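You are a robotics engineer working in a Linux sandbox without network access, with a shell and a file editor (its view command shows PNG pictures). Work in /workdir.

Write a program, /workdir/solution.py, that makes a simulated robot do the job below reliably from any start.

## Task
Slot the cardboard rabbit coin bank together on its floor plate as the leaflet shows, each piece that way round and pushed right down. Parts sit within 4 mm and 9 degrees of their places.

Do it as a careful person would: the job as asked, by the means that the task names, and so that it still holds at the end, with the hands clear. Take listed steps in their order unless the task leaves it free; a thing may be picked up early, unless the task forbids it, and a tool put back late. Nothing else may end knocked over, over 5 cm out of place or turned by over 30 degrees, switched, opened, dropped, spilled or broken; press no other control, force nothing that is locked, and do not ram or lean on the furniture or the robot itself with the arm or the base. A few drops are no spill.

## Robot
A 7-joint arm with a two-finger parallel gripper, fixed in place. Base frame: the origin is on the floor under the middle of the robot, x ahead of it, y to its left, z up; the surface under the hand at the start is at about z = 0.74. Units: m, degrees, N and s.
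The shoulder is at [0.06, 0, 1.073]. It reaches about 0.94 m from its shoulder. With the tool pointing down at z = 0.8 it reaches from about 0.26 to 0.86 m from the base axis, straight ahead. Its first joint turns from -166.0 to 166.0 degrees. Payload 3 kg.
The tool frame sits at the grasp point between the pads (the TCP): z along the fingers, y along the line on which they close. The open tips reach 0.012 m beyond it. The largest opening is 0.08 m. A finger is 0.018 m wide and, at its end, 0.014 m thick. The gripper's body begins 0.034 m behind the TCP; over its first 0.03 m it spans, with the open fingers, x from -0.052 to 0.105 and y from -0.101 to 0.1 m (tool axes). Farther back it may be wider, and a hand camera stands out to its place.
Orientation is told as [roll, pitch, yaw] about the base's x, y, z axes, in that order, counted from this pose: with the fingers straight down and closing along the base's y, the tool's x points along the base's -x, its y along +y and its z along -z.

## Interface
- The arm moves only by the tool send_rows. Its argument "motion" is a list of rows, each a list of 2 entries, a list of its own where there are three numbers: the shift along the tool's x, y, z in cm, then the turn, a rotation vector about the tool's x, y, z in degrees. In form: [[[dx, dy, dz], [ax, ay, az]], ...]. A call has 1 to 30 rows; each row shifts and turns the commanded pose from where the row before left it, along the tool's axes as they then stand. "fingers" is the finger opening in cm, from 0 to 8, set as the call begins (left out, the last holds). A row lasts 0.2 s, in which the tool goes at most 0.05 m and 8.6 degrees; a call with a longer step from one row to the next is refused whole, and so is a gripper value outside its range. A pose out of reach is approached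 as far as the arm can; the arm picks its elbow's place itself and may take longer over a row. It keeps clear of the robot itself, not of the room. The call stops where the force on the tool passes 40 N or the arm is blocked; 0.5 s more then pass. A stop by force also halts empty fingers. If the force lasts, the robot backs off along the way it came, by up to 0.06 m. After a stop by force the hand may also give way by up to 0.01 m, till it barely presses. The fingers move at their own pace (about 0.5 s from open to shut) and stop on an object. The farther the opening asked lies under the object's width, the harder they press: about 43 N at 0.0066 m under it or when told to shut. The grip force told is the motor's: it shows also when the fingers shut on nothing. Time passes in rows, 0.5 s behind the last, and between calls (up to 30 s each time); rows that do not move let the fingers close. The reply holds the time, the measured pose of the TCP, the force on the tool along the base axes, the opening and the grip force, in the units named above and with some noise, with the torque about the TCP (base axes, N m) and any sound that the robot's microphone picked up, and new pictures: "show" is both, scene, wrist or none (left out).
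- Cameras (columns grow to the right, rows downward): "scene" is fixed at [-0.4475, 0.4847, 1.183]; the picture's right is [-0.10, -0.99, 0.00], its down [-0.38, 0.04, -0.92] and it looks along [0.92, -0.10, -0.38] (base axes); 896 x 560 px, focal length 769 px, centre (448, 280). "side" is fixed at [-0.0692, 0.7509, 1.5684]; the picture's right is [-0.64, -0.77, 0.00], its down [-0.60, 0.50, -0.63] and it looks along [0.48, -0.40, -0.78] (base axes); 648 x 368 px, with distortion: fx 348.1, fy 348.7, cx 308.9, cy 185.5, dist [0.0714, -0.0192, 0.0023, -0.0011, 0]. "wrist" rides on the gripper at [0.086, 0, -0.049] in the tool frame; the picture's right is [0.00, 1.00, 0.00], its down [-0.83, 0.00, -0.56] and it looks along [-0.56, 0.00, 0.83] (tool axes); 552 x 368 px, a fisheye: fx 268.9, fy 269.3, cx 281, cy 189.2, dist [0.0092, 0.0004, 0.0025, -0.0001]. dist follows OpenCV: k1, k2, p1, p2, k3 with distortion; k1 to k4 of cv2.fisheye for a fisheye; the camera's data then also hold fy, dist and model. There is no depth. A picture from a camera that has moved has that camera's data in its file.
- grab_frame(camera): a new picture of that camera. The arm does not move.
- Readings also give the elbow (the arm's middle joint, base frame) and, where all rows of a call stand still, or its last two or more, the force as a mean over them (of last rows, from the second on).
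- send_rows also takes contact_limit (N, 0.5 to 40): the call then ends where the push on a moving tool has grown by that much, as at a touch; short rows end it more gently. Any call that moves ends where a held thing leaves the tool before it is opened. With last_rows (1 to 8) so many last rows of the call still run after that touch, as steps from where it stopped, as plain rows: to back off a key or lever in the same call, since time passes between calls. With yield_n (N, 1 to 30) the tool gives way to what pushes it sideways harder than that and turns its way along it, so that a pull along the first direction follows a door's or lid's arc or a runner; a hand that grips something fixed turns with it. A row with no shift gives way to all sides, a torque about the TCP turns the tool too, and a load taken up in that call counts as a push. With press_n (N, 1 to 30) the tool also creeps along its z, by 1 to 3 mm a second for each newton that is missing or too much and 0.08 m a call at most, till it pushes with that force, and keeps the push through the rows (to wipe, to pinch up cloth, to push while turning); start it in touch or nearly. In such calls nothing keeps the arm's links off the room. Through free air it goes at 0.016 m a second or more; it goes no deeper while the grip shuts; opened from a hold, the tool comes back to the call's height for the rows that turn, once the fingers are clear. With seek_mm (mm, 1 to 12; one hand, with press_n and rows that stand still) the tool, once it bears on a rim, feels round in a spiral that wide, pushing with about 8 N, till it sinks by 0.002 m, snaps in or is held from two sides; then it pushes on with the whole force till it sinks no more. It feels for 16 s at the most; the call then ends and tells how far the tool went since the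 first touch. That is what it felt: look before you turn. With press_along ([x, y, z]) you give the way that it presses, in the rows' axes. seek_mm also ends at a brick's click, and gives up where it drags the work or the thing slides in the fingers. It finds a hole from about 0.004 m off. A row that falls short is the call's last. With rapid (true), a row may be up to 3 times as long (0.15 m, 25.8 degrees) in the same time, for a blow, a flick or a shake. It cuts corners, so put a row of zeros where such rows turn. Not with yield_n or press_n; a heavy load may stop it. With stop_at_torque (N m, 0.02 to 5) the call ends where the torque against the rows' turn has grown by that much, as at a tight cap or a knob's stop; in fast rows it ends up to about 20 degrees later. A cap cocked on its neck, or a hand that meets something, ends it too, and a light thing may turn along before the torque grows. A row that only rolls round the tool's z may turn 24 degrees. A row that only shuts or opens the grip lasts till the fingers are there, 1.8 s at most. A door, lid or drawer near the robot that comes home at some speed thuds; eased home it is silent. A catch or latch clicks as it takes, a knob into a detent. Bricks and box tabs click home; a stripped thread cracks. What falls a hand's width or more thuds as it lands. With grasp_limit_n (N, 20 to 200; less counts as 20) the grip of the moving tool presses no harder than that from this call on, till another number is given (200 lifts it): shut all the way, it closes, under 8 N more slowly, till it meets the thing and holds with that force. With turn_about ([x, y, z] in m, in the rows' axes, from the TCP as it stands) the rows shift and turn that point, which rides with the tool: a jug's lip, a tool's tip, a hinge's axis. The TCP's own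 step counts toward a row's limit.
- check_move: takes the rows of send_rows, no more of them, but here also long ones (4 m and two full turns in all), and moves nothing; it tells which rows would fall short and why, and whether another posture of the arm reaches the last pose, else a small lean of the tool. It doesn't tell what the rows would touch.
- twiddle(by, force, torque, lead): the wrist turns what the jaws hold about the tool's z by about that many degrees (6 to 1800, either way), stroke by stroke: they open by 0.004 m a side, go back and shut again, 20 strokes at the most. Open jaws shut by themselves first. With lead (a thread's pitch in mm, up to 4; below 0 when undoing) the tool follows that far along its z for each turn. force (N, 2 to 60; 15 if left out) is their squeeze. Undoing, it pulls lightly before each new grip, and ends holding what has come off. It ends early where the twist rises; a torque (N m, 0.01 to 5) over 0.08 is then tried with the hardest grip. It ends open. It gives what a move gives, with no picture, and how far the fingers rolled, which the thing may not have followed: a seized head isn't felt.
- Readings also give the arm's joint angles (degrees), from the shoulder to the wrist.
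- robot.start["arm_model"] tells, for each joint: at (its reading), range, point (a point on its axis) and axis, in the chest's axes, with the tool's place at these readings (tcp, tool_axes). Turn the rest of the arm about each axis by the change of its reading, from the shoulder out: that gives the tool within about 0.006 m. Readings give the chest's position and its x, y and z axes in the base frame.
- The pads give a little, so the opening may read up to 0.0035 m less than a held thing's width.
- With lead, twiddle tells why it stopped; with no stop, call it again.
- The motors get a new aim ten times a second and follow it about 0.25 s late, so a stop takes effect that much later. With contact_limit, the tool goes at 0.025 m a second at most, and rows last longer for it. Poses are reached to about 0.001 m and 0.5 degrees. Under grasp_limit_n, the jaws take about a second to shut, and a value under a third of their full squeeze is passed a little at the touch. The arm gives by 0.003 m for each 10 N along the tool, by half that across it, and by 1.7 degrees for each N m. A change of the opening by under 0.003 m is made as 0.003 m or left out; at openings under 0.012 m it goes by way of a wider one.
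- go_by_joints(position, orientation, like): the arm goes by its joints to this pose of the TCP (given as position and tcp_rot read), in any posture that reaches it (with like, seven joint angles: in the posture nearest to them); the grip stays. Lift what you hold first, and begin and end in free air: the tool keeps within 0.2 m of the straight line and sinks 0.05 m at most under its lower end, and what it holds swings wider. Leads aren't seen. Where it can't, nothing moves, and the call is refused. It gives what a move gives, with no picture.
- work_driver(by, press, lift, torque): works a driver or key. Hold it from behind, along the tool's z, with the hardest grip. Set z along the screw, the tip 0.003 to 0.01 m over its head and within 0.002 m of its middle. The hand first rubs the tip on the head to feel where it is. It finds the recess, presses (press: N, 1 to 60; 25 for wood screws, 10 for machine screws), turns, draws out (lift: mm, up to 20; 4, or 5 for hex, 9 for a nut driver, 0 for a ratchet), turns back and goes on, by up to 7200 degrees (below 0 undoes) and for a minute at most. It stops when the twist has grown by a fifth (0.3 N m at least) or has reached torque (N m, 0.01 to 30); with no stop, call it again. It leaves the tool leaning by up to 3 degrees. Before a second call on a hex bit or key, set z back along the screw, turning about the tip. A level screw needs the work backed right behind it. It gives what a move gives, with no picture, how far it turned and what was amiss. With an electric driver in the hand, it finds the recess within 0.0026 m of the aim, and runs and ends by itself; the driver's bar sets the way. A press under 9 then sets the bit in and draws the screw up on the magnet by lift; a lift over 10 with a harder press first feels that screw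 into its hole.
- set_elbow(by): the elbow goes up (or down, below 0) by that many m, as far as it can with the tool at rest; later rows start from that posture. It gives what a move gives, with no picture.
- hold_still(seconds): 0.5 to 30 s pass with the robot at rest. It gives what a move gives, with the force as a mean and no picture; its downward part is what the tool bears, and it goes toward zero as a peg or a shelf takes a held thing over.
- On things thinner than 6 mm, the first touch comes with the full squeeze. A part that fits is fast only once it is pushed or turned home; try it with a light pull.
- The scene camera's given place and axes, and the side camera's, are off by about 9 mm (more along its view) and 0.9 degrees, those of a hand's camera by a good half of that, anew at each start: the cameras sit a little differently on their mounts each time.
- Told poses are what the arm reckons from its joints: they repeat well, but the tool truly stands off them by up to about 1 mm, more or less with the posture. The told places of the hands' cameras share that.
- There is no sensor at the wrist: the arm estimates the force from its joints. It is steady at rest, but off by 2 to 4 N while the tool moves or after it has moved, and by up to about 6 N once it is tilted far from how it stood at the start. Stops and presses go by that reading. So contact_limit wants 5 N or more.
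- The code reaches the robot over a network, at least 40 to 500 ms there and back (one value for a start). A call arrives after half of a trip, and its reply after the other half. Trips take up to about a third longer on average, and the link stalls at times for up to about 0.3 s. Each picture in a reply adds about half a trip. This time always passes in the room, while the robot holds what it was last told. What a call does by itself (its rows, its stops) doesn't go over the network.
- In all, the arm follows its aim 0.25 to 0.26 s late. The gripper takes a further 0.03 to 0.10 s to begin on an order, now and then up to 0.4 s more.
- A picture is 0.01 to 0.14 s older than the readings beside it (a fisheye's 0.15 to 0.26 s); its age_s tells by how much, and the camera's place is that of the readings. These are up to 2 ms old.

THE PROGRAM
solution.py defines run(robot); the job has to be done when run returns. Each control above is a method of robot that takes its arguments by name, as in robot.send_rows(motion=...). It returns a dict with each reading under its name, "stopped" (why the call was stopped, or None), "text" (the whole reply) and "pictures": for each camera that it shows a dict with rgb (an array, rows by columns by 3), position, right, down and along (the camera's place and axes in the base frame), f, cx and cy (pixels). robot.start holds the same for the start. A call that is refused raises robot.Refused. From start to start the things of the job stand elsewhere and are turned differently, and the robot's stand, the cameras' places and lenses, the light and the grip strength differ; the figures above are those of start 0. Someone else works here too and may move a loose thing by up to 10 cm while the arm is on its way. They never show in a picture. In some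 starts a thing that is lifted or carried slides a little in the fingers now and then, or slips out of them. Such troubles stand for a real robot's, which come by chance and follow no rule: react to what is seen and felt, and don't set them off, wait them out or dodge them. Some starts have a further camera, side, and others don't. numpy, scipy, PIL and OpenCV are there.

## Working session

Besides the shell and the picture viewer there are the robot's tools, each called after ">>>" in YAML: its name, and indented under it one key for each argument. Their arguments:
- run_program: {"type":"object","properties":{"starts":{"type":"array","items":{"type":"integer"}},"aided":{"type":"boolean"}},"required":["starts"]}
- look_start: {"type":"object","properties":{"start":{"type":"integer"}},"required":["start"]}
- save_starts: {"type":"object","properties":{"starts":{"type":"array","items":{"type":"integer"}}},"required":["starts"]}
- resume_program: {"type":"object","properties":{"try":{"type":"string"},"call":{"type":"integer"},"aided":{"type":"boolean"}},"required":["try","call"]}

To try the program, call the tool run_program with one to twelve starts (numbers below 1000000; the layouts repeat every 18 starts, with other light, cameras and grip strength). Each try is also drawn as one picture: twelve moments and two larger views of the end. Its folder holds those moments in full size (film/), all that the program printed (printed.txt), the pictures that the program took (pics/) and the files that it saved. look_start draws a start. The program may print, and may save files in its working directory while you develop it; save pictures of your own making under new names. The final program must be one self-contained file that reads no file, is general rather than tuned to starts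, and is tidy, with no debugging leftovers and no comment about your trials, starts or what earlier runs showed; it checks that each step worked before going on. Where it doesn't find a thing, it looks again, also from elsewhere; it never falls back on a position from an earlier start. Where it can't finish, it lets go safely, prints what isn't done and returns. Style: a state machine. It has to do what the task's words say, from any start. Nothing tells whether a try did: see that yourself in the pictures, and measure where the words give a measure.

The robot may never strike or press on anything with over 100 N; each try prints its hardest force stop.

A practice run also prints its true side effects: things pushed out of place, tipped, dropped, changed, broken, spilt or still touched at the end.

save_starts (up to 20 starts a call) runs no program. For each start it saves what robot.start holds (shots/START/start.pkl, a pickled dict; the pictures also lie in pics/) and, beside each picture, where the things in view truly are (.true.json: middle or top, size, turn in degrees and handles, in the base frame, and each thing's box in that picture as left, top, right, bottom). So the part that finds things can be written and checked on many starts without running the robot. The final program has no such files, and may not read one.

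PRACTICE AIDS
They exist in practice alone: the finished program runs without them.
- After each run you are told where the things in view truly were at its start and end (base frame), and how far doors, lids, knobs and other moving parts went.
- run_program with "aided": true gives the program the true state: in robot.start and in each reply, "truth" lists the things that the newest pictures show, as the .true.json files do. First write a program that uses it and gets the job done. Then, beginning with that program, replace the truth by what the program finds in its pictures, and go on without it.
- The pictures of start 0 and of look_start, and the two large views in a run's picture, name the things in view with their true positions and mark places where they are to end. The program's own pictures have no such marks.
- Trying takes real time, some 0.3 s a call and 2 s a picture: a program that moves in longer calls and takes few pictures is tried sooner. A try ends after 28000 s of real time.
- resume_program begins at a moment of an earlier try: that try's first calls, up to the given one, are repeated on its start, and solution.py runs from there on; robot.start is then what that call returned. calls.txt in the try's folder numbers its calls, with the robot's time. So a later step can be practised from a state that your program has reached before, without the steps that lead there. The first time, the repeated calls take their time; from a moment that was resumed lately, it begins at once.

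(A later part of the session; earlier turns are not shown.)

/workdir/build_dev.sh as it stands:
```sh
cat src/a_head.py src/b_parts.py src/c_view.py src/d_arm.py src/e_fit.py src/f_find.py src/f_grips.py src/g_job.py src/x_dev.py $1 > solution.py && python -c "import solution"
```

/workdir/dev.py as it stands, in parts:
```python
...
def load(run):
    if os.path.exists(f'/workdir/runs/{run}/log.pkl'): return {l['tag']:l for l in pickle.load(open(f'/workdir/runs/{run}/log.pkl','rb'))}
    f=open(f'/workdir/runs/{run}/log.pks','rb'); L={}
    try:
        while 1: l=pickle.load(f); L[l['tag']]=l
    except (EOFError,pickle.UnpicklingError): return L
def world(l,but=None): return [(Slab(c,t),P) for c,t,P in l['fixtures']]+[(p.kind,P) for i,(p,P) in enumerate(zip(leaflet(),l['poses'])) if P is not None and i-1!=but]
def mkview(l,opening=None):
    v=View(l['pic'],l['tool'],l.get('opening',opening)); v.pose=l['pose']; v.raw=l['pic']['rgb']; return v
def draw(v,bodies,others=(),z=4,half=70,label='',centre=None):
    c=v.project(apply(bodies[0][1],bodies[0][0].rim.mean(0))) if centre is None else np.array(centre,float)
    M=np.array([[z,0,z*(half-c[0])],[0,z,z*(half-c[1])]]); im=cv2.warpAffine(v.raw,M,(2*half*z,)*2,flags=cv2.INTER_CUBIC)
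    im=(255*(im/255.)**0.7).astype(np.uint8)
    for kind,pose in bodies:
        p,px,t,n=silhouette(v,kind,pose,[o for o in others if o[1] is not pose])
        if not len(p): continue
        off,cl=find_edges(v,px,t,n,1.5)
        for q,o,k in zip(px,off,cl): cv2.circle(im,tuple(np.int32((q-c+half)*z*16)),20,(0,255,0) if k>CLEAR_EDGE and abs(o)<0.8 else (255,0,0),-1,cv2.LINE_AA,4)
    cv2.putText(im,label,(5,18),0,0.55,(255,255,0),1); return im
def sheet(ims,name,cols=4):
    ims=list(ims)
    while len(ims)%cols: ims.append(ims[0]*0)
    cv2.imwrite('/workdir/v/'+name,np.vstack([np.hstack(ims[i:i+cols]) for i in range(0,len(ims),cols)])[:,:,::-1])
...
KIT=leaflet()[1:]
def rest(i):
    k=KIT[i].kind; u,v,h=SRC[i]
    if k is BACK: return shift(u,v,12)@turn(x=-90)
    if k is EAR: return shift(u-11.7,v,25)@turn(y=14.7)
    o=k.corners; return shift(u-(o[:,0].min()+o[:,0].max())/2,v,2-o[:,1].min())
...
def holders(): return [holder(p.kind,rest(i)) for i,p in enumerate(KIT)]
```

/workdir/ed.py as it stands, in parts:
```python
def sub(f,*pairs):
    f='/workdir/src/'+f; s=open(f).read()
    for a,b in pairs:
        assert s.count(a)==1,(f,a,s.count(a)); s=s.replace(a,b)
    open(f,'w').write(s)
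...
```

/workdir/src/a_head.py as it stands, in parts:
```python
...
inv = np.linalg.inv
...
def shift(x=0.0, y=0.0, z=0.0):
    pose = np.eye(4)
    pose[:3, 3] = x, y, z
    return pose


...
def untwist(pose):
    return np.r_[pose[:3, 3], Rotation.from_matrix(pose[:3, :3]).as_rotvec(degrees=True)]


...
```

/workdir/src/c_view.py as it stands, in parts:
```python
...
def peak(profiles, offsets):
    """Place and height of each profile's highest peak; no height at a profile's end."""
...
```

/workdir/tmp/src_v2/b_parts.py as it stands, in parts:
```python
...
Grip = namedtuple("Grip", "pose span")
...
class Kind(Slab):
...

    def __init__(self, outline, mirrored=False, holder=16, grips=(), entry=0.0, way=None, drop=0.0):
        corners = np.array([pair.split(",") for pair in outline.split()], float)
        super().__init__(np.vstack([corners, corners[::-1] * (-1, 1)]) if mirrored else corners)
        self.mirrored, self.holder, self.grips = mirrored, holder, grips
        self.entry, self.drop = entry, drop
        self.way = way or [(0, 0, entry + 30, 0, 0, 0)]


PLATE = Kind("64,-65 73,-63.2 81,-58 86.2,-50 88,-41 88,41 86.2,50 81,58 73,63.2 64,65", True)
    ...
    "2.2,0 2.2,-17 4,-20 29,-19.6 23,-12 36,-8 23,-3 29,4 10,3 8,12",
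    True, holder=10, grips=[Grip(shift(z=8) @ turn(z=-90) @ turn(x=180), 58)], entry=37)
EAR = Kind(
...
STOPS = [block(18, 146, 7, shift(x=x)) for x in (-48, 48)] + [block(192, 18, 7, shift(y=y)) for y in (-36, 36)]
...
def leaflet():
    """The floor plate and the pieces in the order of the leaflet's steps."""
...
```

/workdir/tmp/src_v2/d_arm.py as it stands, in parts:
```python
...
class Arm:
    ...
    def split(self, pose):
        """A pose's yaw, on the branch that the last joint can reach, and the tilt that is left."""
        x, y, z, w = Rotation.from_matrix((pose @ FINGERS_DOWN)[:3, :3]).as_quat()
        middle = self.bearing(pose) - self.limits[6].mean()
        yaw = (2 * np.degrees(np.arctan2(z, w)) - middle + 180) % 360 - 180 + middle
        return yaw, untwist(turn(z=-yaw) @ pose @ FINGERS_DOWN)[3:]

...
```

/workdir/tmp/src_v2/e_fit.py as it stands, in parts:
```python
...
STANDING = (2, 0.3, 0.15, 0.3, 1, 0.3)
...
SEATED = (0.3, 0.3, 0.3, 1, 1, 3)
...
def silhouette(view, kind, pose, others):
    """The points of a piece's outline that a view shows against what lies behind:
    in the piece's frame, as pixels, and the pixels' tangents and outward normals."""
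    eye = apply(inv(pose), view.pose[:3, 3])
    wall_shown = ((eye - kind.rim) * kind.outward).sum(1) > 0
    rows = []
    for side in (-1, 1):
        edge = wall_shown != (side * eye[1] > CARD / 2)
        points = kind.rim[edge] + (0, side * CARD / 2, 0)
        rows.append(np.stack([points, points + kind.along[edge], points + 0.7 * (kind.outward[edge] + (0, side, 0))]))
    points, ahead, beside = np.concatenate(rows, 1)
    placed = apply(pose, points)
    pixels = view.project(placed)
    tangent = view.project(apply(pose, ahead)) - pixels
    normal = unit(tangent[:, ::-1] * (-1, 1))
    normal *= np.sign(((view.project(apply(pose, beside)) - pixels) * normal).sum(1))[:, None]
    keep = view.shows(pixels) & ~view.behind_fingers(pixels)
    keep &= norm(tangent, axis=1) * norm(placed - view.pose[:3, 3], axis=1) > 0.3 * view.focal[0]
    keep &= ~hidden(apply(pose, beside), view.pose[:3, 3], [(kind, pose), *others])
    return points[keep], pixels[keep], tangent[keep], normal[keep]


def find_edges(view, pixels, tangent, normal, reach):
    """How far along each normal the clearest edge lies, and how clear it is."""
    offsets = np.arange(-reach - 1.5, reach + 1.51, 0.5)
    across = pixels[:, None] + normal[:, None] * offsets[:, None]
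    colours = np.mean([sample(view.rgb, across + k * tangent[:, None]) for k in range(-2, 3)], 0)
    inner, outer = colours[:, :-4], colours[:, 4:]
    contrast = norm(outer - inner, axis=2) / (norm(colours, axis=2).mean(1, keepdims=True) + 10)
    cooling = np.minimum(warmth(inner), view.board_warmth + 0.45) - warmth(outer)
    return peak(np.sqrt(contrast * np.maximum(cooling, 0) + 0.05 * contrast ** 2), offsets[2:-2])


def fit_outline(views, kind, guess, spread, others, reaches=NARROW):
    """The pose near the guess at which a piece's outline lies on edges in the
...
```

>>> run_program:
  starts: [200,201,202,203,204,205]
  aided: true

```text
start 200: the program ran to its end; ended at 703 s after 164 calls; force stops 0; side effects: none; picture: runs/015_start200/film.png
truly, at the start (base frame, m): rabbit flank middle [0.412, 0.597, 0.789], turned -45.0 degrees; rabbit flank middle [0.309, 0.699, 0.789], turned -45.0 degrees; rabbit chest middle [0.67, 0.339, 0.804], turned -45.0 degrees; rabbit rump middle [0.769, 0.24, 0.797], turned -45.0 degrees; hind foot middle [0.256, 0.413, 0.763], turned -45.0 degrees; hind foot middle [0.185, 0.484, 0.763], turned -45.0 degrees; rabbit tail middle [0.313, 0.469, 0.771], turned -45.0 degrees; front paw middle [0.482, 0.187, 0.768], turned -45.0 degrees; front paw middle [0.546, 0.123, 0.768], turned -45.0 degrees; rabbit carrot middle [0.221, 0.561, 0.763], turned -45.0 degrees; rabbit muzzle middle [0.358, 0.537, 0.788], turned -45.0 degrees; rabbit face middle [0.27, 0.625, 0.783], turned -45.0 degrees; whisker piece middle [0.631, 0.151, 0.765], turned -45.0 degrees; rabbit ear middle [0.613, 0.282, 0.793], turned -45.0 degrees; rabbit ear middle [0.673, 0.222, 0.793], turned -45.0 degrees; slotted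 rabbit back middle [0.542, 0.24, 0.759], turned -45.0 degrees
truly, at the end (base frame, m): rabbit flank middle [0.506, 0.428, 0.788], turned -45.0 degrees; rabbit flank middle [0.468, 0.39, 0.788], turned -45.0 degrees; rabbit chest middle [0.456, 0.44, 0.81], turned -135.0 degrees; rabbit rump middle [0.51, 0.386, 0.803], turned -135.0 degrees; hind foot middle [0.256, 0.413, 0.763], turned -45.0 degrees; hind foot middle [0.185, 0.484, 0.763], turned -45.0 degrees; rabbit tail middle [0.313, 0.469, 0.771], turned -45.0 degrees; front paw middle [0.482, 0.187, 0.768], turned -45.0 degrees; front paw middle [0.546, 0.123, 0.768], turned -45.0 degrees; rabbit carrot middle [0.221, 0.561, 0.763], turned -45.0 degrees; rabbit muzzle middle [0.358, 0.537, 0.788], turned -45.0 degrees; rabbit face middle [0.27, 0.625, 0.783], turned -45.0 degrees; whisker piece middle [0.631, 0.151, 0.765], turned -45.0 degrees; rabbit ear middle [0.613, 0.282, 0.793], turned -45.0 degrees; rabbit ear middle [0.672, 0.221, 0.793], turned -45.0 degrees; slotted rabbit back middle [0.542, 0.24, 0.759], turned -45.0 degrees
rump:dropped 9/24 | GAVE UP
undone ['back']
drawn 0.0 probes 0 t 703.0

start 201: the program ran to its end; ended at 509 s after 124 calls; force stops 0; side effects: none; picture: runs/015_start201/film.png
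truly, at the start (base frame, m): rabbit flank middle [0.341, 0.597, 0.789], turned -45.0 degrees; rabbit flank middle [0.238, 0.699, 0.789], turned -45.0 degrees; rabbit chest middle [0.599, 0.339, 0.804], turned -45.0 degrees; rabbit rump middle [0.698, 0.24, 0.797], turned -45.0 degrees; hind foot middle [0.185, 0.413, 0.763], turned -45.0 degrees; hind foot middle [0.115, 0.484, 0.763], turned -45.0 degrees; rabbit tail middle [0.242, 0.469, 0.771], turned -45.0 degrees; front paw middle [0.412, 0.187, 0.768], turned -45.0 degrees; front paw middle [0.475, 0.123, 0.768], turned -45.0 degrees; rabbit carrot middle [0.15, 0.561, 0.763], turned -45.0 degrees; rabbit muzzle middle [0.288, 0.537, 0.788], turned -45.0 degrees; rabbit face middle [0.199, 0.625, 0.783], turned -45.0 degrees; whisker piece middle [0.56, 0.151, 0.765], turned -45.0 degrees; rabbit ear middle [0.542, 0.282, 0.793], turned -45.0 degrees; rabbit ear middle [0.602, 0.222, 0.793], turned -45.0 degrees; slotted rabbit back middle [0.472, 0.24, 0.759], turned -45.0 degrees
truly, at the end (base frame, m): rabbit flank middle [0.396, 0.389, 0.788], turned -45.0 degrees; rabbit flank middle [0.435, 0.427, 0.788], turned -45.0 degrees; rabbit chest middle [0.384, 0.439, 0.81], turned -135.0 degrees; rabbit rump middle [0.698, 0.24, 0.797], turned -45.0 degrees; hind foot middle [0.185, 0.413, 0.763], turned -45.0 degrees; hind foot middle [0.115, 0.484, 0.763], turned -45.0 degrees; rabbit tail middle [0.242, 0.469, 0.771], turned -45.0 degrees; front paw middle [0.412, 0.187, 0.768], turned -45.0 degrees; front paw middle [0.475, 0.123, 0.768], turned -45.0 degrees; rabbit carrot middle [0.15, 0.561, 0.763], turned -45.0 degrees; rabbit muzzle middle [0.288, 0.537, 0.788], turned -45.0 degrees; rabbit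 face middle [0.199, 0.625, 0.783], turned -45.0 degrees; whisker piece middle [0.56, 0.151, 0.765], turned -45.0 degrees; rabbit ear middle [0.542, 0.282, 0.793], turned -45.0 degrees; rabbit ear middle [0.602, 0.222, 0.793], turned -45.0 degrees; slotted rabbit back middle [0.472, 0.24, 0.759], turned -45.0 degrees
far flank:dropped 17/23 | chest:dropped 19/24 | GAVE UP
undone ['chest']
drawn 0.0 probes 0 t 508.8

start 202: the program ran to its end; ended at 601 s after 142 calls; force stops 0; side effects: none; picture: runs/015_start202/film.png
truly, at the start (base frame, m): rabbit flank middle [0.447, 0.703, 0.789], turned -45.0 degrees; rabbit flank middle [0.344, 0.805, 0.789], turned -45.0 degrees; rabbit chest middle [0.705, 0.445, 0.804], turned -45.0 degrees; rabbit rump middle [0.804, 0.346, 0.797], turned -45.0 degrees; hind foot middle [0.291, 0.519, 0.763], turned -45.0 degrees; hind foot middle [0.221, 0.59, 0.763], turned -45.0 degrees; rabbit tail middle [0.348, 0.575, 0.771], turned -45.0 degrees; front paw middle [0.518, 0.293, 0.768], turned -45.0 degrees; front paw middle [0.581, 0.229, 0.768], turned -45.0 degrees; rabbit carrot middle [0.256, 0.667, 0.763], turned -45.0 degrees; rabbit muzzle middle [0.394, 0.643, 0.788], turned -45.0 degrees; rabbit face middle [0.305, 0.731, 0.783], turned -45.0 degrees; whisker piece middle [0.666, 0.257, 0.765], turned -45.0 degrees; rabbit ear middle [0.648, 0.388, 0.793], turned -45.0 degrees; rabbit ear middle [0.708, 0.328, 0.793], turned -45.0 degrees; slotted rabbit back middle [0.578, 0.346, 0.759], turned -45.0 degrees
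truly, at the end (base frame, m): rabbit flank middle [0.511, 0.502, 0.788], turned -45.0 degrees; rabbit flank middle [0.472, 0.465, 0.788], turned -45.0 degrees; rabbit chest middle [0.461, 0.515, 0.81], turned -136.0 degrees; rabbit rump middle [0.514, 0.461, 0.803], turned -136.0 degrees; hind foot middle [0.261, 0.49, 0.763], turned -46.0 degrees; hind foot middle [0.191, 0.562, 0.763], turned -46.0 degrees; rabbit tail middle [0.318, 0.546, 0.771], turned -46.0 degrees; front paw middle [0.485, 0.262, 0.768], turned -46.0 degrees; front paw middle [0.548, 0.198, 0.768], turned -46.0 degrees; rabbit carrot middle [0.227, 0.639, 0.763], turned -46.0 degrees; rabbit muzzle middle [0.365, 0.613, 0.788], turned -47.0 degrees; rabbit face middle [0.277, 0.703, 0.783], turned -46.0 degrees; whisker piece middle [0.633, 0.225, 0.765], turned -46.0 degrees; rabbit ear middle [0.616, 0.356, 0.793], turned -46.0 degrees; rabbit ear middle [0.676, 0.296, 0.793], turned -46.0 degrees; slotted rabbit back middle [0.547, 0.316, 0.759], turned -45.0 degrees
far flank:dropped 12/20 | GAVE UP
undone ['back']
drawn 43.6 probes 0 t 600.4

start 203: the program ran to its end; ended at 719 s after 194 calls; force stops 0; side effects: none; picture: runs/015_start203/film.png
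truly, at the start (base frame, m): rabbit flank middle [0.412, 0.738, 0.789], turned -45.0 degrees; rabbit flank middle [0.309, 0.841, 0.789], turned -45.0 degrees; rabbit chest middle [0.67, 0.48, 0.804], turned -45.0 degrees; rabbit rump middle [0.769, 0.381, 0.797], turned -45.0 degrees; hind foot middle [0.256, 0.554, 0.763], turned -45.0 degrees; hind foot middle [0.185, 0.625, 0.763], turned -45.0 degrees; rabbit tail middle [0.313, 0.611, 0.771], turned -45.0 degrees; front paw middle [0.482, 0.328, 0.768], turned -45.0 degrees; front paw middle [0.546, 0.264, 0.768], turned -45.0 degrees; rabbit carrot middle [0.221, 0.703, 0.763], turned -45.0 degrees; rabbit muzzle middle [0.358, 0.678, 0.788], turned -45.0 degrees; rabbit face middle [0.27, 0.767, 0.783], turned -45.0 degrees; whisker piece middle [0.631, 0.293, 0.765], turned -45.0 degrees; rabbit ear middle [0.613, 0.424, 0.793], turned -45.0 degrees; rabbit ear middle [0.673, 0.364, 0.793], turned -45.0 degrees; slotted rabbit back middle [0.542, 0.381, 0.759], turned -45.0 degrees
truly, at the end (base frame, m): rabbit flank middle [0.477, 0.54, 0.788], turned -45.0 degrees; rabbit flank middle [0.438, 0.502, 0.788], turned -45.0 degrees; rabbit chest middle [0.426, 0.552, 0.81], turned -136.0 degrees; rabbit rump middle [0.48, 0.498, 0.803], turned -136.0 degrees; hind foot middle [0.227, 0.526, 0.763], turned -45.0 degrees; hind foot middle [0.156, 0.597, 0.763], turned -45.0 degrees; rabbit tail middle [0.284, 0.582, 0.771], turned -45.0 degrees; front paw middle [0.451, 0.298, 0.768], turned -45.0 degrees; front paw middle [0.514, 0.234, 0.768], turned -45.0 degrees; rabbit carrot middle [0.192, 0.675, 0.763], turned -45.0 degrees; rabbit muzzle middle [0.33, 0.649, 0.788], turned -46.0 degrees; rabbit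 face middle [0.242, 0.738, 0.783], turned -45.0 degrees; whisker piece middle [0.599, 0.262, 0.765], turned -45.0 degrees; rabbit ear middle [0.582, 0.393, 0.793], turned -45.0 degrees; rabbit ear middle [0.642, 0.332, 0.793], turned -45.0 degrees; slotted rabbit back middle [0.513, 0.353, 0.759], turned -45.0 degrees
far flank:dropped 8/20 | far flank:blocked | aside | GAVE UP
undone ['back']
drawn 42.6 probes 6 t 718.9

start 204: the program ran to its end; ended at 543 s after 137 calls; force stops 0; side effects: none; picture: runs/015_start204/film.png
truly, at the start (base frame, m): rabbit flank middle [0.447, 0.632, 0.789], turned -45.0 degrees; rabbit flank middle [0.344, 0.735, 0.789], turned -45.0 degrees; rabbit chest middle [0.705, 0.374, 0.804], turned -45.0 degrees; rabbit rump middle [0.804, 0.275, 0.797], turned -45.0 degrees; hind foot middle [0.291, 0.448, 0.763], turned -45.0 degrees; hind foot middle [0.221, 0.519, 0.763], turned -45.0 degrees; rabbit tail middle [0.348, 0.505, 0.771], turned -45.0 degrees; front paw middle [0.518, 0.222, 0.768], turned -45.0 degrees; front paw middle [0.581, 0.158, 0.768], turned -45.0 degrees; rabbit carrot middle [0.256, 0.597, 0.763], turned -45.0 degrees; rabbit muzzle middle [0.394, 0.572, 0.788], turned -45.0 degrees; rabbit face middle [0.305, 0.66, 0.783], turned -45.0 degrees; whisker piece middle [0.666, 0.187, 0.765], turned -45.0 degrees; rabbit ear middle [0.648, 0.318, 0.793], turned -45.0 degrees; rabbit ear middle [0.708, 0.257, 0.793], turned -45.0 degrees; slotted rabbit back middle [0.578, 0.275, 0.759], turned -45.0 degrees
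truly, at the end (base frame, m): rabbit flank middle [0.503, 0.425, 0.788], turned -44.0 degrees; rabbit flank middle [0.541, 0.463, 0.788], turned -44.0 degrees; rabbit chest middle [0.491, 0.475, 0.81], turned -135.0 degrees; rabbit rump middle [0.545, 0.422, 0.803], turned -135.0 degrees; hind foot middle [0.291, 0.448, 0.763], turned -45.0 degrees; hind foot middle [0.221, 0.519, 0.763], turned -45.0 degrees; rabbit tail middle [0.348, 0.505, 0.771], turned -45.0 degrees; front paw middle [0.518, 0.222, 0.768], turned -45.0 degrees; front paw middle [0.581, 0.158, 0.768], turned -45.0 degrees; rabbit carrot middle [0.256, 0.597, 0.763], turned -45.0 degrees; rabbit muzzle middle [0.394, 0.572, 0.788], turned -45.0 degrees; rabbit face middle [0.305, 0.66, 0.783], turned -45.0 degrees; whisker piece middle [0.666, 0.187, 0.765], turned -45.0 degrees; rabbit ear middle [0.648, 0.318, 0.793], turned -45.0 degrees; rabbit ear middle [0.708, 0.258, 0.793], turned -45.0 degrees; slotted rabbit back middle [0.578, 0.275, 0.759], turned -45.0 degrees
GAVE UP
undone ['back']
drawn 0.0 probes 1 t 542.7

start 205: the program ran to its end; ended at 965 s after 247 calls; force stops 0; side effects: none; picture: runs/015_start205/film.png
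truly, at the start (base frame, m): rabbit flank middle [0.447, 0.632, 0.789], turned -45.0 degrees; rabbit flank middle [0.344, 0.735, 0.789], turned -45.0 degrees; rabbit chest middle [0.705, 0.374, 0.804], turned -45.0 degrees; rabbit rump middle [0.804, 0.275, 0.797], turned -45.0 degrees; hind foot middle [0.291, 0.448, 0.763], turned -45.0 degrees; hind foot middle [0.221, 0.519, 0.763], turned -45.0 degrees; rabbit tail middle [0.348, 0.505, 0.771], turned -45.0 degrees; front paw middle [0.518, 0.222, 0.768], turned -45.0 degrees; front paw middle [0.581, 0.158, 0.768], turned -45.0 degrees; rabbit carrot middle [0.256, 0.597, 0.763], turned -45.0 degrees; rabbit muzzle middle [0.394, 0.572, 0.788], turned -45.0 degrees; rabbit face middle [0.305, 0.66, 0.783], turned -45.0 degrees; whisker piece middle [0.666, 0.187, 0.765], turned -45.0 degrees; rabbit ear middle [0.648, 0.318, 0.793], turned -45.0 degrees; rabbit ear middle [0.708, 0.257, 0.793], turned -45.0 degrees; slotted rabbit back middle [0.578, 0.275, 0.759], turned -45.0 degrees
truly, at the end (base frame, m): rabbit flank middle [0.503, 0.425, 0.788], turned -46.0 degrees; rabbit flank middle [0.542, 0.463, 0.788], turned -46.0 degrees; rabbit chest middle [0.492, 0.475, 0.81], turned -135.0 degrees; rabbit rump middle [0.545, 0.421, 0.803], turned -135.0 degrees; hind foot middle [0.291, 0.448, 0.763], turned -45.0 degrees; hind foot middle [0.221, 0.519, 0.763], turned -45.0 degrees; rabbit tail middle [0.348, 0.505, 0.771], turned -45.0 degrees; front paw middle [0.518, 0.222, 0.768], turned -45.0 degrees; front paw middle [0.581, 0.158, 0.768], turned -45.0 degrees; rabbit carrot middle [0.256, 0.597, 0.763], turned -45.0 degrees; rabbit muzzle middle [0.394, 0.572, 0.788], turned -45.0 degrees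; rabbit face middle [0.305, 0.661, 0.783], turned -45.0 degrees; whisker piece middle [0.666, 0.187, 0.765], turned -45.0 degrees; rabbit ear middle [0.648, 0.318, 0.793], turned -45.0 degrees; rabbit ear middle [0.707, 0.256, 0.793], turned -45.0 degrees; slotted rabbit back middle [0.578, 0.275, 0.759], turned -45.0 degrees
chest:dropped 6/24 | aside | chest:not in the fin | aside | aside | rump:dropped 8/24 | aside | GAVE UP
undone ['back']
drawn 0.0 probes 0 t 964.9
```

```bash
cd /workdir; grep -c "survey" runs/015_start204/log.txt; grep "==\|found" runs/015_start204/log.txt | tail -32 | head -12; cat > lg.sh <<'E'
grep -v "^   call\|^   pic" runs/$1/log.txt | sed -n "/!!/,\$p" | cut -c1-170 | head -${2:-60}
E
sh lg.sh 015_start201 90 | tail -60;  python - <<'E'
from dev import *
L=load('015_start201'); T=[t for t in L if t.startswith('2 search')][:6]
print([ (x['name'],x.get('middle'),x.get('turn')) for x in L[T[0]]['truth'] if 'chest' in x['name']][:1], L[T[0]]['truth'][0])
sheet([L[t]['pic']['rgb'] for t in T],'x.png',3)
E
```

```text
17
== choose rump
== miss back
== search back
   found 0.33 share 0.37 [-2.5 -0.1 79.6] n [  -1.    3. -100.]
== search back
   found 0.34 share 0.35 [-2.3  0.5 75.4] n [-13.  -4. -99.]
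   found 0.30 share 0.35 [-2.7 -0.4 80.5] n [   4.    0. -100.]
== search back
   found 0.23 share 0.43 [-3.6  0.5 75.8] n [ -4. -10. -99.]
   found 0.20 share 0.40 [-3.4  0.6 77.8] n [  -4.   -3. -100.]
== search back
   found -0.02 share 0.39 [ 1.2 -1.  80.3] n [  -3.    0. -100.]
== grasp near flank
   grip span 4.0 tool [-185.9   80.1   57.2   -0.1    0.1   -0. ] aside None
== carry near flank
== insert near flank
   lower [ 0.1 -0.5  0.   0.2  0.   0. ] -0.04
== release near flank
== verify near flank
   verify [ 0.2 -0.1 -0.4  0.6 -0.1 -0.1] 0.79
   verify [ 0.  -0.9  1.5 -1.7  0.1  0.1] 0.59
   verify [ 0.1 -0.1  7.9  0.4 -0.1  0.3] 0.32
== choose near flank
== inspect chest
   inspect [ 0.1  0.1 -0.   0.   0.1 -0. ] 0.85
== plan chest
== grasp chest
   grip span 4.0 tool [185.2  80.1  86.7   0.   -0.1   0.1] aside None
== carry chest
!! dropped 19/24
== recover chest
== miss chest
== search chest
   found 0.61 share 0.60 [-37.7  -0.6  62.1] n [100.  -0.  -0.]
   found 0.35 share 0.35 [-37.8  -0.6  70.5] n [100.   0.   0.]
== search chest
   found 0.65 share 0.62 [-37.9  -0.4  62.8] n [100.   0.   0.]
   found 0.23 share 0.27 [-39.7  -0.5  77. ] n [100.  -1.   4.]
   found -0.11 share 0.27 [ 68.8 158.8  51.6] n [  2. 100.  -3.]
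== search chest
   found 0.55 share 0.55 [-39.   -0.9  63.6] n [100.  -0.   2.]
   found 0.27 share 0.33 [-39.   -0.6  75.7] n [100.   0.   3.]
== search chest
   found 0.39 share 0.57 [-38.   -0.5  62.4] n [100.   0.  -0.]
   found 0.13 share 0.31 [-37.6  -0.4  69.2] n [100.  -1.   3.]
== search chest
   found 0.36 share 0.56 [-38.1  -0.6  63.6] n [100.  -0.   0.]
   found 0.16 share 0.36 [-38.1   0.8  72.1] n [100.  -5.   0.]
   found 0.07 share 0.27 [-38.6  -1.   80.1] n [100.  -2.   0.]
== search chest
   found 0.27 share 0.77 [-38.1  -0.5  62.1] n [100.   0.   0.]
   found -0.16 share 0.34 [-38.1  -0.4  75.9] n [100.   2.  -1.]
== search chest
   found 0.15 share 0.65 [-37.5  -0.4  62.9] n [100.  -0.   0.]
   found -0.25 share 0.25 [-40.2  -0.2  76.2] n [100.   2.   3.]
== search chest
   found 0.26 share 0.76 [-39.8  -1.4  64.2] n [100.  -1.  -1.]
   found -0.22 share 0.28 [-39.1  -1.2  79.8] n [100.  -0.  -0.]
== search chest
   found 0.27 share 0.77 [-37.7  -0.7  62.7] n [100.  -0.  -1.]
   found -0.20 share 0.30 [-36.   -0.8  75. ] n [100.  -0.  -5.]
   found -0.20 share 0.30 [-36.7  -0.5  79.1] n [100.  -1.  -3.]
== search chest
   found 0.29 share 0.79 [-37.8  -0.6  63.4] n [100.  -1.   1.]
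   found -0.24 share 0.26 [-37.7   4.9 102.1] n [100.   0.  -0.]
   found -0.24 share 0.26 [-38.4   3.9  77.5] n [100.  -0.   1.]
== search chest
   found 0.30 share 0.80 [-37.9  -0.4  62.4] n [100.   0.  -0.]
   found -0.14 share 0.36 [-39.2   0.8  79.4] n [100.   1.   0.]
   found -0.18 share 0.32 [-37.    0.5  94. ] n [100.   3.  -3.]
   found -0.18 share 0.32 [-34.8   4.9 123.8] n [99. 10. -9.]
== search chest
[('rabbit chest', None, None)] {'name': 'rabbit flank', 'centre': [0.396, 0.389, 0.788], 'size': [0.116, 0.004, 0.081], 'yaw': -45.0, 'tilt': 0, 'foot_top_z': [0.747, 0.828]}
```

View /workdir/v/x.png

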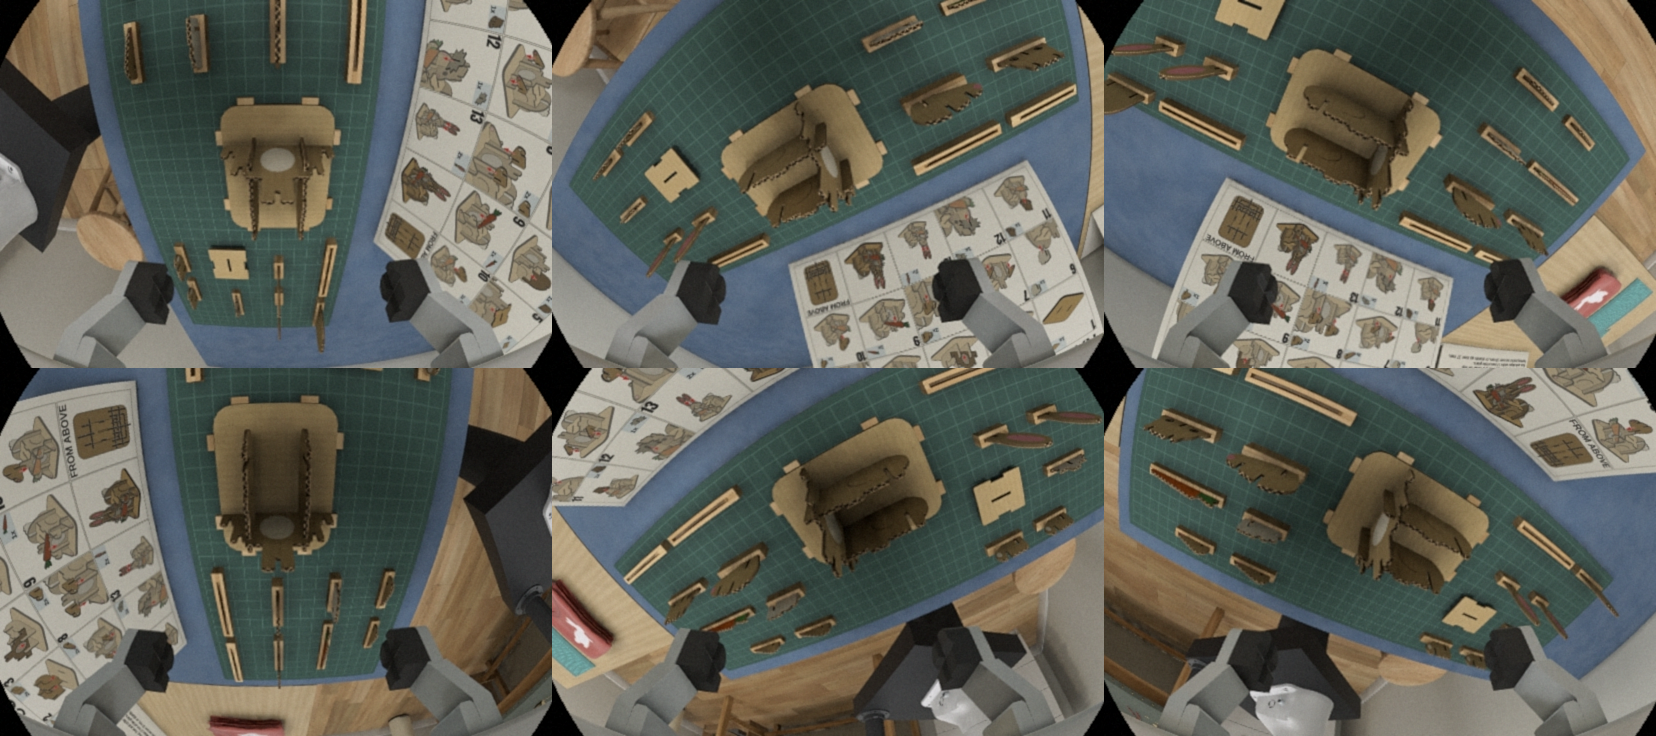

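```bash
cd /workdir; cat > t_null.py <<'E'
from dev import *
import sys
R={}
for run in ['013_start100','013_start103','013_start112','013_start101']:
    L=load(run)
    for i,p in enumerate(KIT):
        if f'{i} verify1' not in L: continue
        vs=[mkview(L[f'{i} verify{k}']) for k in (0,1)]; W=world(L[f'{i} verify0'],i)
        pres=fit_outline(vs,p.kind,p.seat,SEATED,W)[1]
        ab=[]
        for j in (i-1,i-2):
            if j<0: continue
            vs=[mkview(L[f'{j} verify{k}']) for k in (0,1)]; W=world(L[f'{j} verify0'],i)
            ab.append(max(fit_outline(vs,p.kind,shift(z=h)@p.seat,SEATED,W)[1] for h in (0,)))
        R.setdefault(p.name,[]).append((pres,max(ab,default=0)))
for n,r in R.items(): r=np.array(r); print(n.ljust(11),r[:,0],r[:,1])
E
python t_null.py
```

```text
far flank   [0.95 0.94 0.94 0.95] [0. 0. 0. 0.]
near flank  [0.78 0.76 0.82 0.21] [0.06 0.06 0.07 0.07]
chest       [0.69 0.72 0.68 0.68] [0.13 0.13 0.15 0.17]
rump        [0.68 0.58 0.69 0.72] [0.1  0.08 0.09 0.07]
back        [0.88 0.82 0.8  0.73] [0.16 0.2  0.28 0.26]
tail        [0.8  0.74 0.78 0.73] [0.09 0.08 0.14 0.09]
far foot    [0.71 0.81 0.73 0.73] [0.   0.12 0.07 0.05]
near foot   [0.71 0.62 0.75 0.68] [0.05 0.03 0.08 0.05]
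far paw     [0.84 0.83 0.82 0.83] [0.17 0.1  0.15 0.11]
near paw    [0.54 0.6  0.65 0.65] [0.05 0.05 0.08 0.05]
carrot      [0.55 0.63 0.67 0.71] [0.13 0.1  0.12 0.13]
muzzle      [0.85 0.76 0.74 0.84] [0.2  0.15 0.19 0.18]
face        [0.83 0.8  0.82 0.84] [0.25 0.16 0.2  0.16]
whiskers    [0.4  0.51 0.47] [0.25 0.19 0.25]
far ear     [0.81 0.81 0.83] [0.07 0.07 0.11]
near ear    [0.55 0.56 0.58] [0.13 0.11 0.17]
```

```bash
cd /workdir; python - <<'E'
from dev import *
ims=[]
for run in ['013_start100','013_start103']:
  L=load(run)
  for i in (13,15):
    p=KIT[i]; vs=[mkview(L[f'{i} verify{k}']) for k in (0,1)]; W=world(L[f'{i} verify0'],i)
    P,s=fit_outline(vs,p.kind,p.seat,SEATED,W)
    ims+=[draw(v,[(p.kind,P)],W,z=3,half=65,label='%.2f'%s) for v in vs]
sheet(ims,'x.png',4)
E
```

```text
(no output)
```

View /workdir/v/x.png

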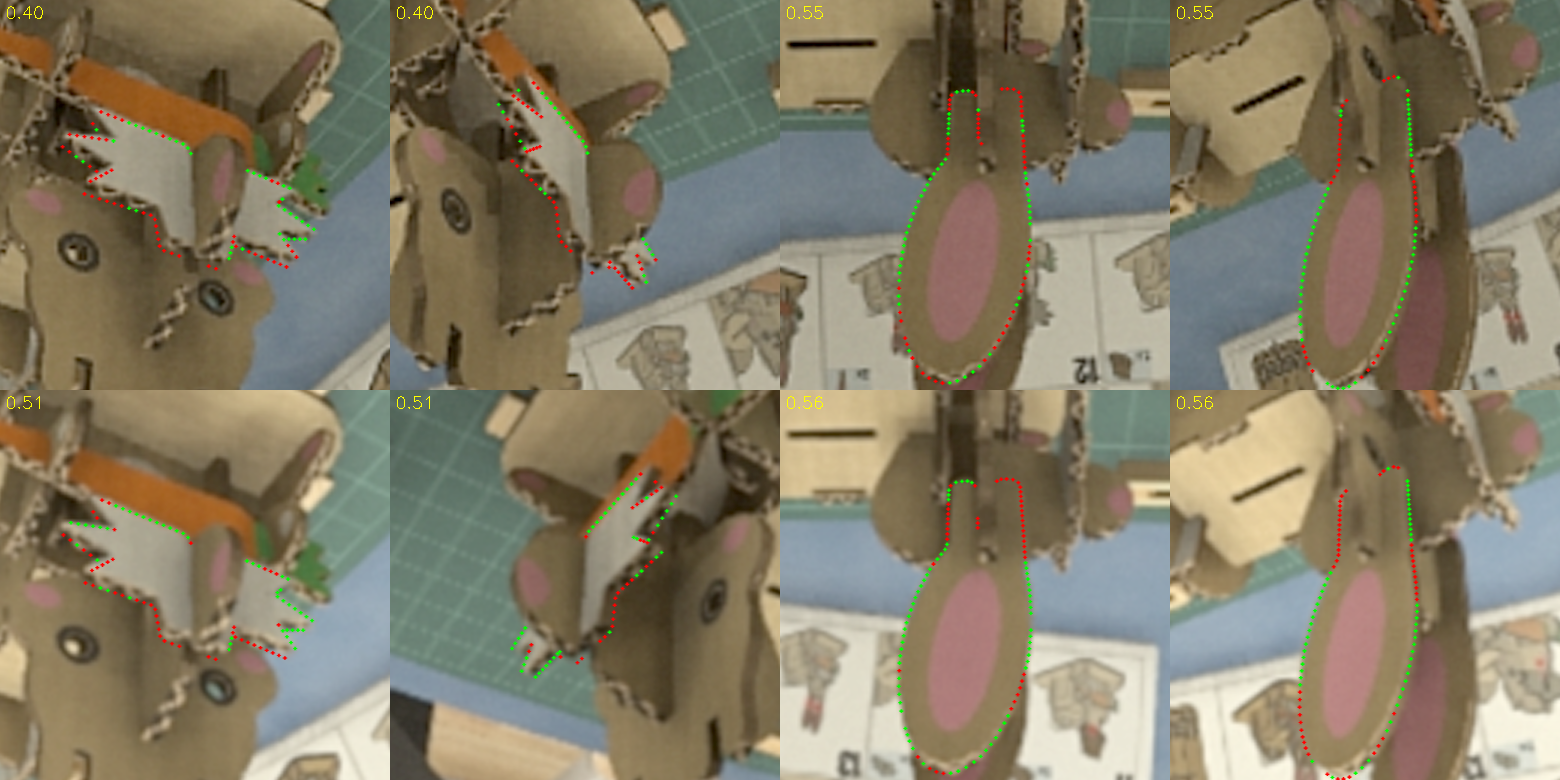

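```bash
cd /workdir; python - <<'E'
from ed import *
sub('b_parts.py',
('holder=16, grips=(), entry=0.0, way=None, drop=0.0):','white=False, holder=16, grips=(), entry=0.0, way=None, drop=0.0):'),
('self.mirrored, self.holder, self.grips = mirrored, holder, grips','self.mirrored, self.white, self.holder, self.grips = mirrored, white, holder, grips'),
('''    True, holder=10, grips=[Grip(shift(z=8)''','''    True, white=True, holder=10, grips=[Grip(shift(z=8)'''))
sub('e_fit.py',
('''    wall_shown = ((eye - kind.rim) * kind.outward).sum(1) > 0
''','''    wall_shown = (((eye - kind.rim) * kind.outward).sum(1) > 0) & (not kind.white)
'''),
('def find_edges(view, pixels, tangent, normal, reach):','def find_edges(view, pixels, tangent, normal, reach, white=False):'),
('''    return peak(np.sqrt(contrast * np.maximum(cooling, 0) + 0.05 * contrast ** 2), offsets[2:-2])''',
'''    if white:
        return peak(np.log(inner[..., 2] / outer[..., 2]) / 4, offsets[2:-2])
    return peak(np.sqrt(contrast * np.maximum(cooling, 0) + 0.05 * contrast ** 2), offsets[2:-2])'''),
('find_edges(view, pixels, tangent, normal, reach)\n                seen','find_edges(view, pixels, tangent, normal, reach, kind.white)\n                seen'))
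E
sed -i 's/off,cl=find_edges(v,px,t,n,1.5)/off,cl=find_edges(v,px,t,n,1.5,kind.white)/' dev.py
cat > t_wh2.py <<'E'
from dev import *
import sys
i=13; p=KIT[i]
for white in (False,True):
  p.kind.white=white
  for run in ['013_start100','013_start103','013_start112','013_start101']+['011_start%d'%k for k in (20,23,28,32,35,37,42,45)]:
    L=load(run); out=[]
    if f'{i} inspect0' not in L: continue
    def W_(t): return world(L[t],i) if 'fixtures' in L[t] else STOPS+holders()+[(PLATE,leaflet()[0].pose)]+[(q.kind,q.seat if k<int(t.split()[0])+(k!=i and 'verify' in t) else rest(k)) for k,q in enumerate(KIT) if k!=i]
    def V(t): return mkview(L[t],None if 'opening' in L[t] else 70)
    P,s=fit_outline([V(f'{i} inspect0')],p.kind,rest(i)@shift(1,0,0),STANDING,W_(f'{i} inspect0')); out+=[untwist(inv(rest(i))@P).round(1),round(s,2)]
    if f'{i} verify1' in L:
        vs=[V(f'{i} verify{k}') for k in (0,1)]; W=W_(f'{i} verify0')
        F=[fit_outline(vs,p.kind,shift(z=h)@p.seat,SEATED,W) for h in (0,4,8)]; out+=[untwist(inv(p.seat)@F[0][0]).round(1),np.round([f[1] for f in F],2)]
    vs=[V(f'{i-1} verify{k}') for k in (0,1)]; out+=['absent',round(fit_outline(vs,p.kind,p.seat,SEATED,W_(f'{i-1} verify0'))[1],2)]
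    print(white,run,*out)
E
python t_wh2.py
```

```text
False 013_start100 [ 0.1 -0.1 -0.   0.   0.1 -0. ] 0.68 [ 0.2 -1.  -1.  -0.7 -0.1  0.1] [0.4  0.14 0.12] absent 0.25
False 013_start103 [-0.1 -0.1 -0.  -0.  -0.3  0. ] 0.6 [-0.1 -0.7 -0.9 -0.9 -0.5 -1.7] [0.51 0.16 0.11] absent 0.16
False 013_start112 [-0.   0.   0.  -0.   0.1 -0. ] 0.57 [-0.  -1.3 -1.2 -1.7 -0.2 -0. ] [0.47 0.1  0.13] absent 0.25
False 013_start101 [-0.1  0.2  0.1 -0.   0.1 -0. ] 0.55 absent 0.3Traceback (most recent call last):
  File "/workdir/t_wh2.py", line 7, in <module>
    L=load(run); out=[]
  File "/workdir/dev.py", line 6, in load
    f=open(f'/workdir/runs/{run}/log.pks','rb'); L={}
FileNotFoundError: [Errno 2] No such file or directory: '/workdir/runs/011_start20/log.pks'
```

```bash
cd /workdir; ls runs/*/log.pk* | tr '\n' ' '; df -h /workdir | tail -1; sed -i "s/+\['011_start%d'%k for k in (20,23,28,32,35,37,42,45)\]/+[f.split('\/')[1] for f in sorted(glob.glob('runs\/01[012]*\/log.pkl'))[:8]]/" t_wh2.py; python t_wh2.py
```

```text
runs/002_start0/log.pkl runs/003_start0/log.pkl runs/004_start3/log.pkl runs/005_start0/log.pkl runs/006_start1/log.pkl runs/006_start15/log.pkl runs/006_start2/log.pkl runs/006_start4/log.pkl runs/006_start5/log.pkl runs/006_start6/log.pkl runs/007_start1/log.pkl runs/007_start4/log.pkl runs/007_start6/log.pkl runs/008_start6/log.pkl runs/009_start0/log.pkl runs/009_start15/log.pkl runs/009_start4/log.pkl runs/009_start9/log.pkl runs/010_start10/log.pkl runs/010_start11/log.pkl runs/010_start12/log.pkl runs/010_start13/log.pkl runs/010_start14/log.pkl runs/010_start16/log.pkl runs/010_start3/log.pkl runs/010_start5/log.pkl runs/010_start7/log.pkl runs/010_start8/log.pkl runs/011_start23/log.pkl runs/011_start25/log.pkl runs/011_start28/log.pkl runs/011_start29/log.pkl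 runs/011_start32/log.pkl runs/011_start35/log.pkl runs/011_start37/log.pkl runs/011_start42/log.pkl runs/011_start45/log.pkl runs/012_start20/log.pkl runs/013_start100/log.pks runs/013_start101/log.pks runs/013_start103/log.pks runs/013_start112/log.pks runs/014_start112/log.pks runs/015_start200/log.pks runs/015_start201/log.pks runs/015_start202/log.pks runs/015_start203/log.pks runs/015_start204/log.pks runs/015_start205/log.pks /dev/vda        252G  5.7G   76G   7% /
False 013_start100 [ 0.1 -0.1 -0.   0.   0.1 -0. ] 0.68 [ 0.2 -1.  -1.  -0.7 -0.1  0.1] [0.4  0.14 0.12] absent 0.25
False 013_start103 [-0.1 -0.1 -0.  -0.  -0.3  0. ] 0.6 [-0.1 -0.7 -0.9 -0.9 -0.5 -1.7] [0.51 0.16 0.11] absent 0.16
False 013_start112 [-0.   0.   0.  -0.   0.1 -0. ] 0.57 [-0.  -1.3 -1.2 -1.7 -0.2 -0. ] [0.47 0.1  0.13] absent 0.25
False 013_start101 [-0.1  0.2  0.1 -0.   0.1 -0. ] 0.55 absent 0.3
False 010_start12 [-0.1 -0.1 -0.   0.   0.2 -0. ] 0.6 absent 0.17
False 010_start16 [ 0.2 -0.1 -0.  -0.  -0.3  0. ] 0.62 absent 0.19
False 010_start3 [ 0.  -0.   0.  -0.   0.1 -0. ] 0.6 absent 0.16
True 013_start100 [ 0.1  0.3  0.1 -0.  -0.  -0. ] 0.53 [ 0.2 -1.  -1.  -1.6  0.6  0.4] [0.42 0.14 0.1 ] absent 0.09
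True 013_start103 [ 0.1  0.5  0.2 -0.   0.1  0. ] 0.36 [ 0.1 -0.7 -0.6 -1.5 -0.1 -0.2] [0.32 0.14 0.13] absent 0.16
True 013_start112 [-0.   0.5  0.1 -0.  -0.1  0. ] 0.44 [-0.1 -1.3 -1.  -2.1  0.3  0.9] [0.42 0.14 0.08] absent 0.08
True 013_start101 [ 0.1  0.5  0.1 -0.  -0.  -0. ] 0.44 absent 0.0
True 010_start12 [ 0.3  0.2  0.   0.   0.1 -0. ] 0.34 absent 0.21
True 010_start16 [ 0.4  0.3  0.1 -0.   0.4 -0. ] 0.25 absent 0.16
True 010_start3 [ 0.2  0.3  0.1 -0.   0.2 -0. ] 0.26 absent 0.13
```

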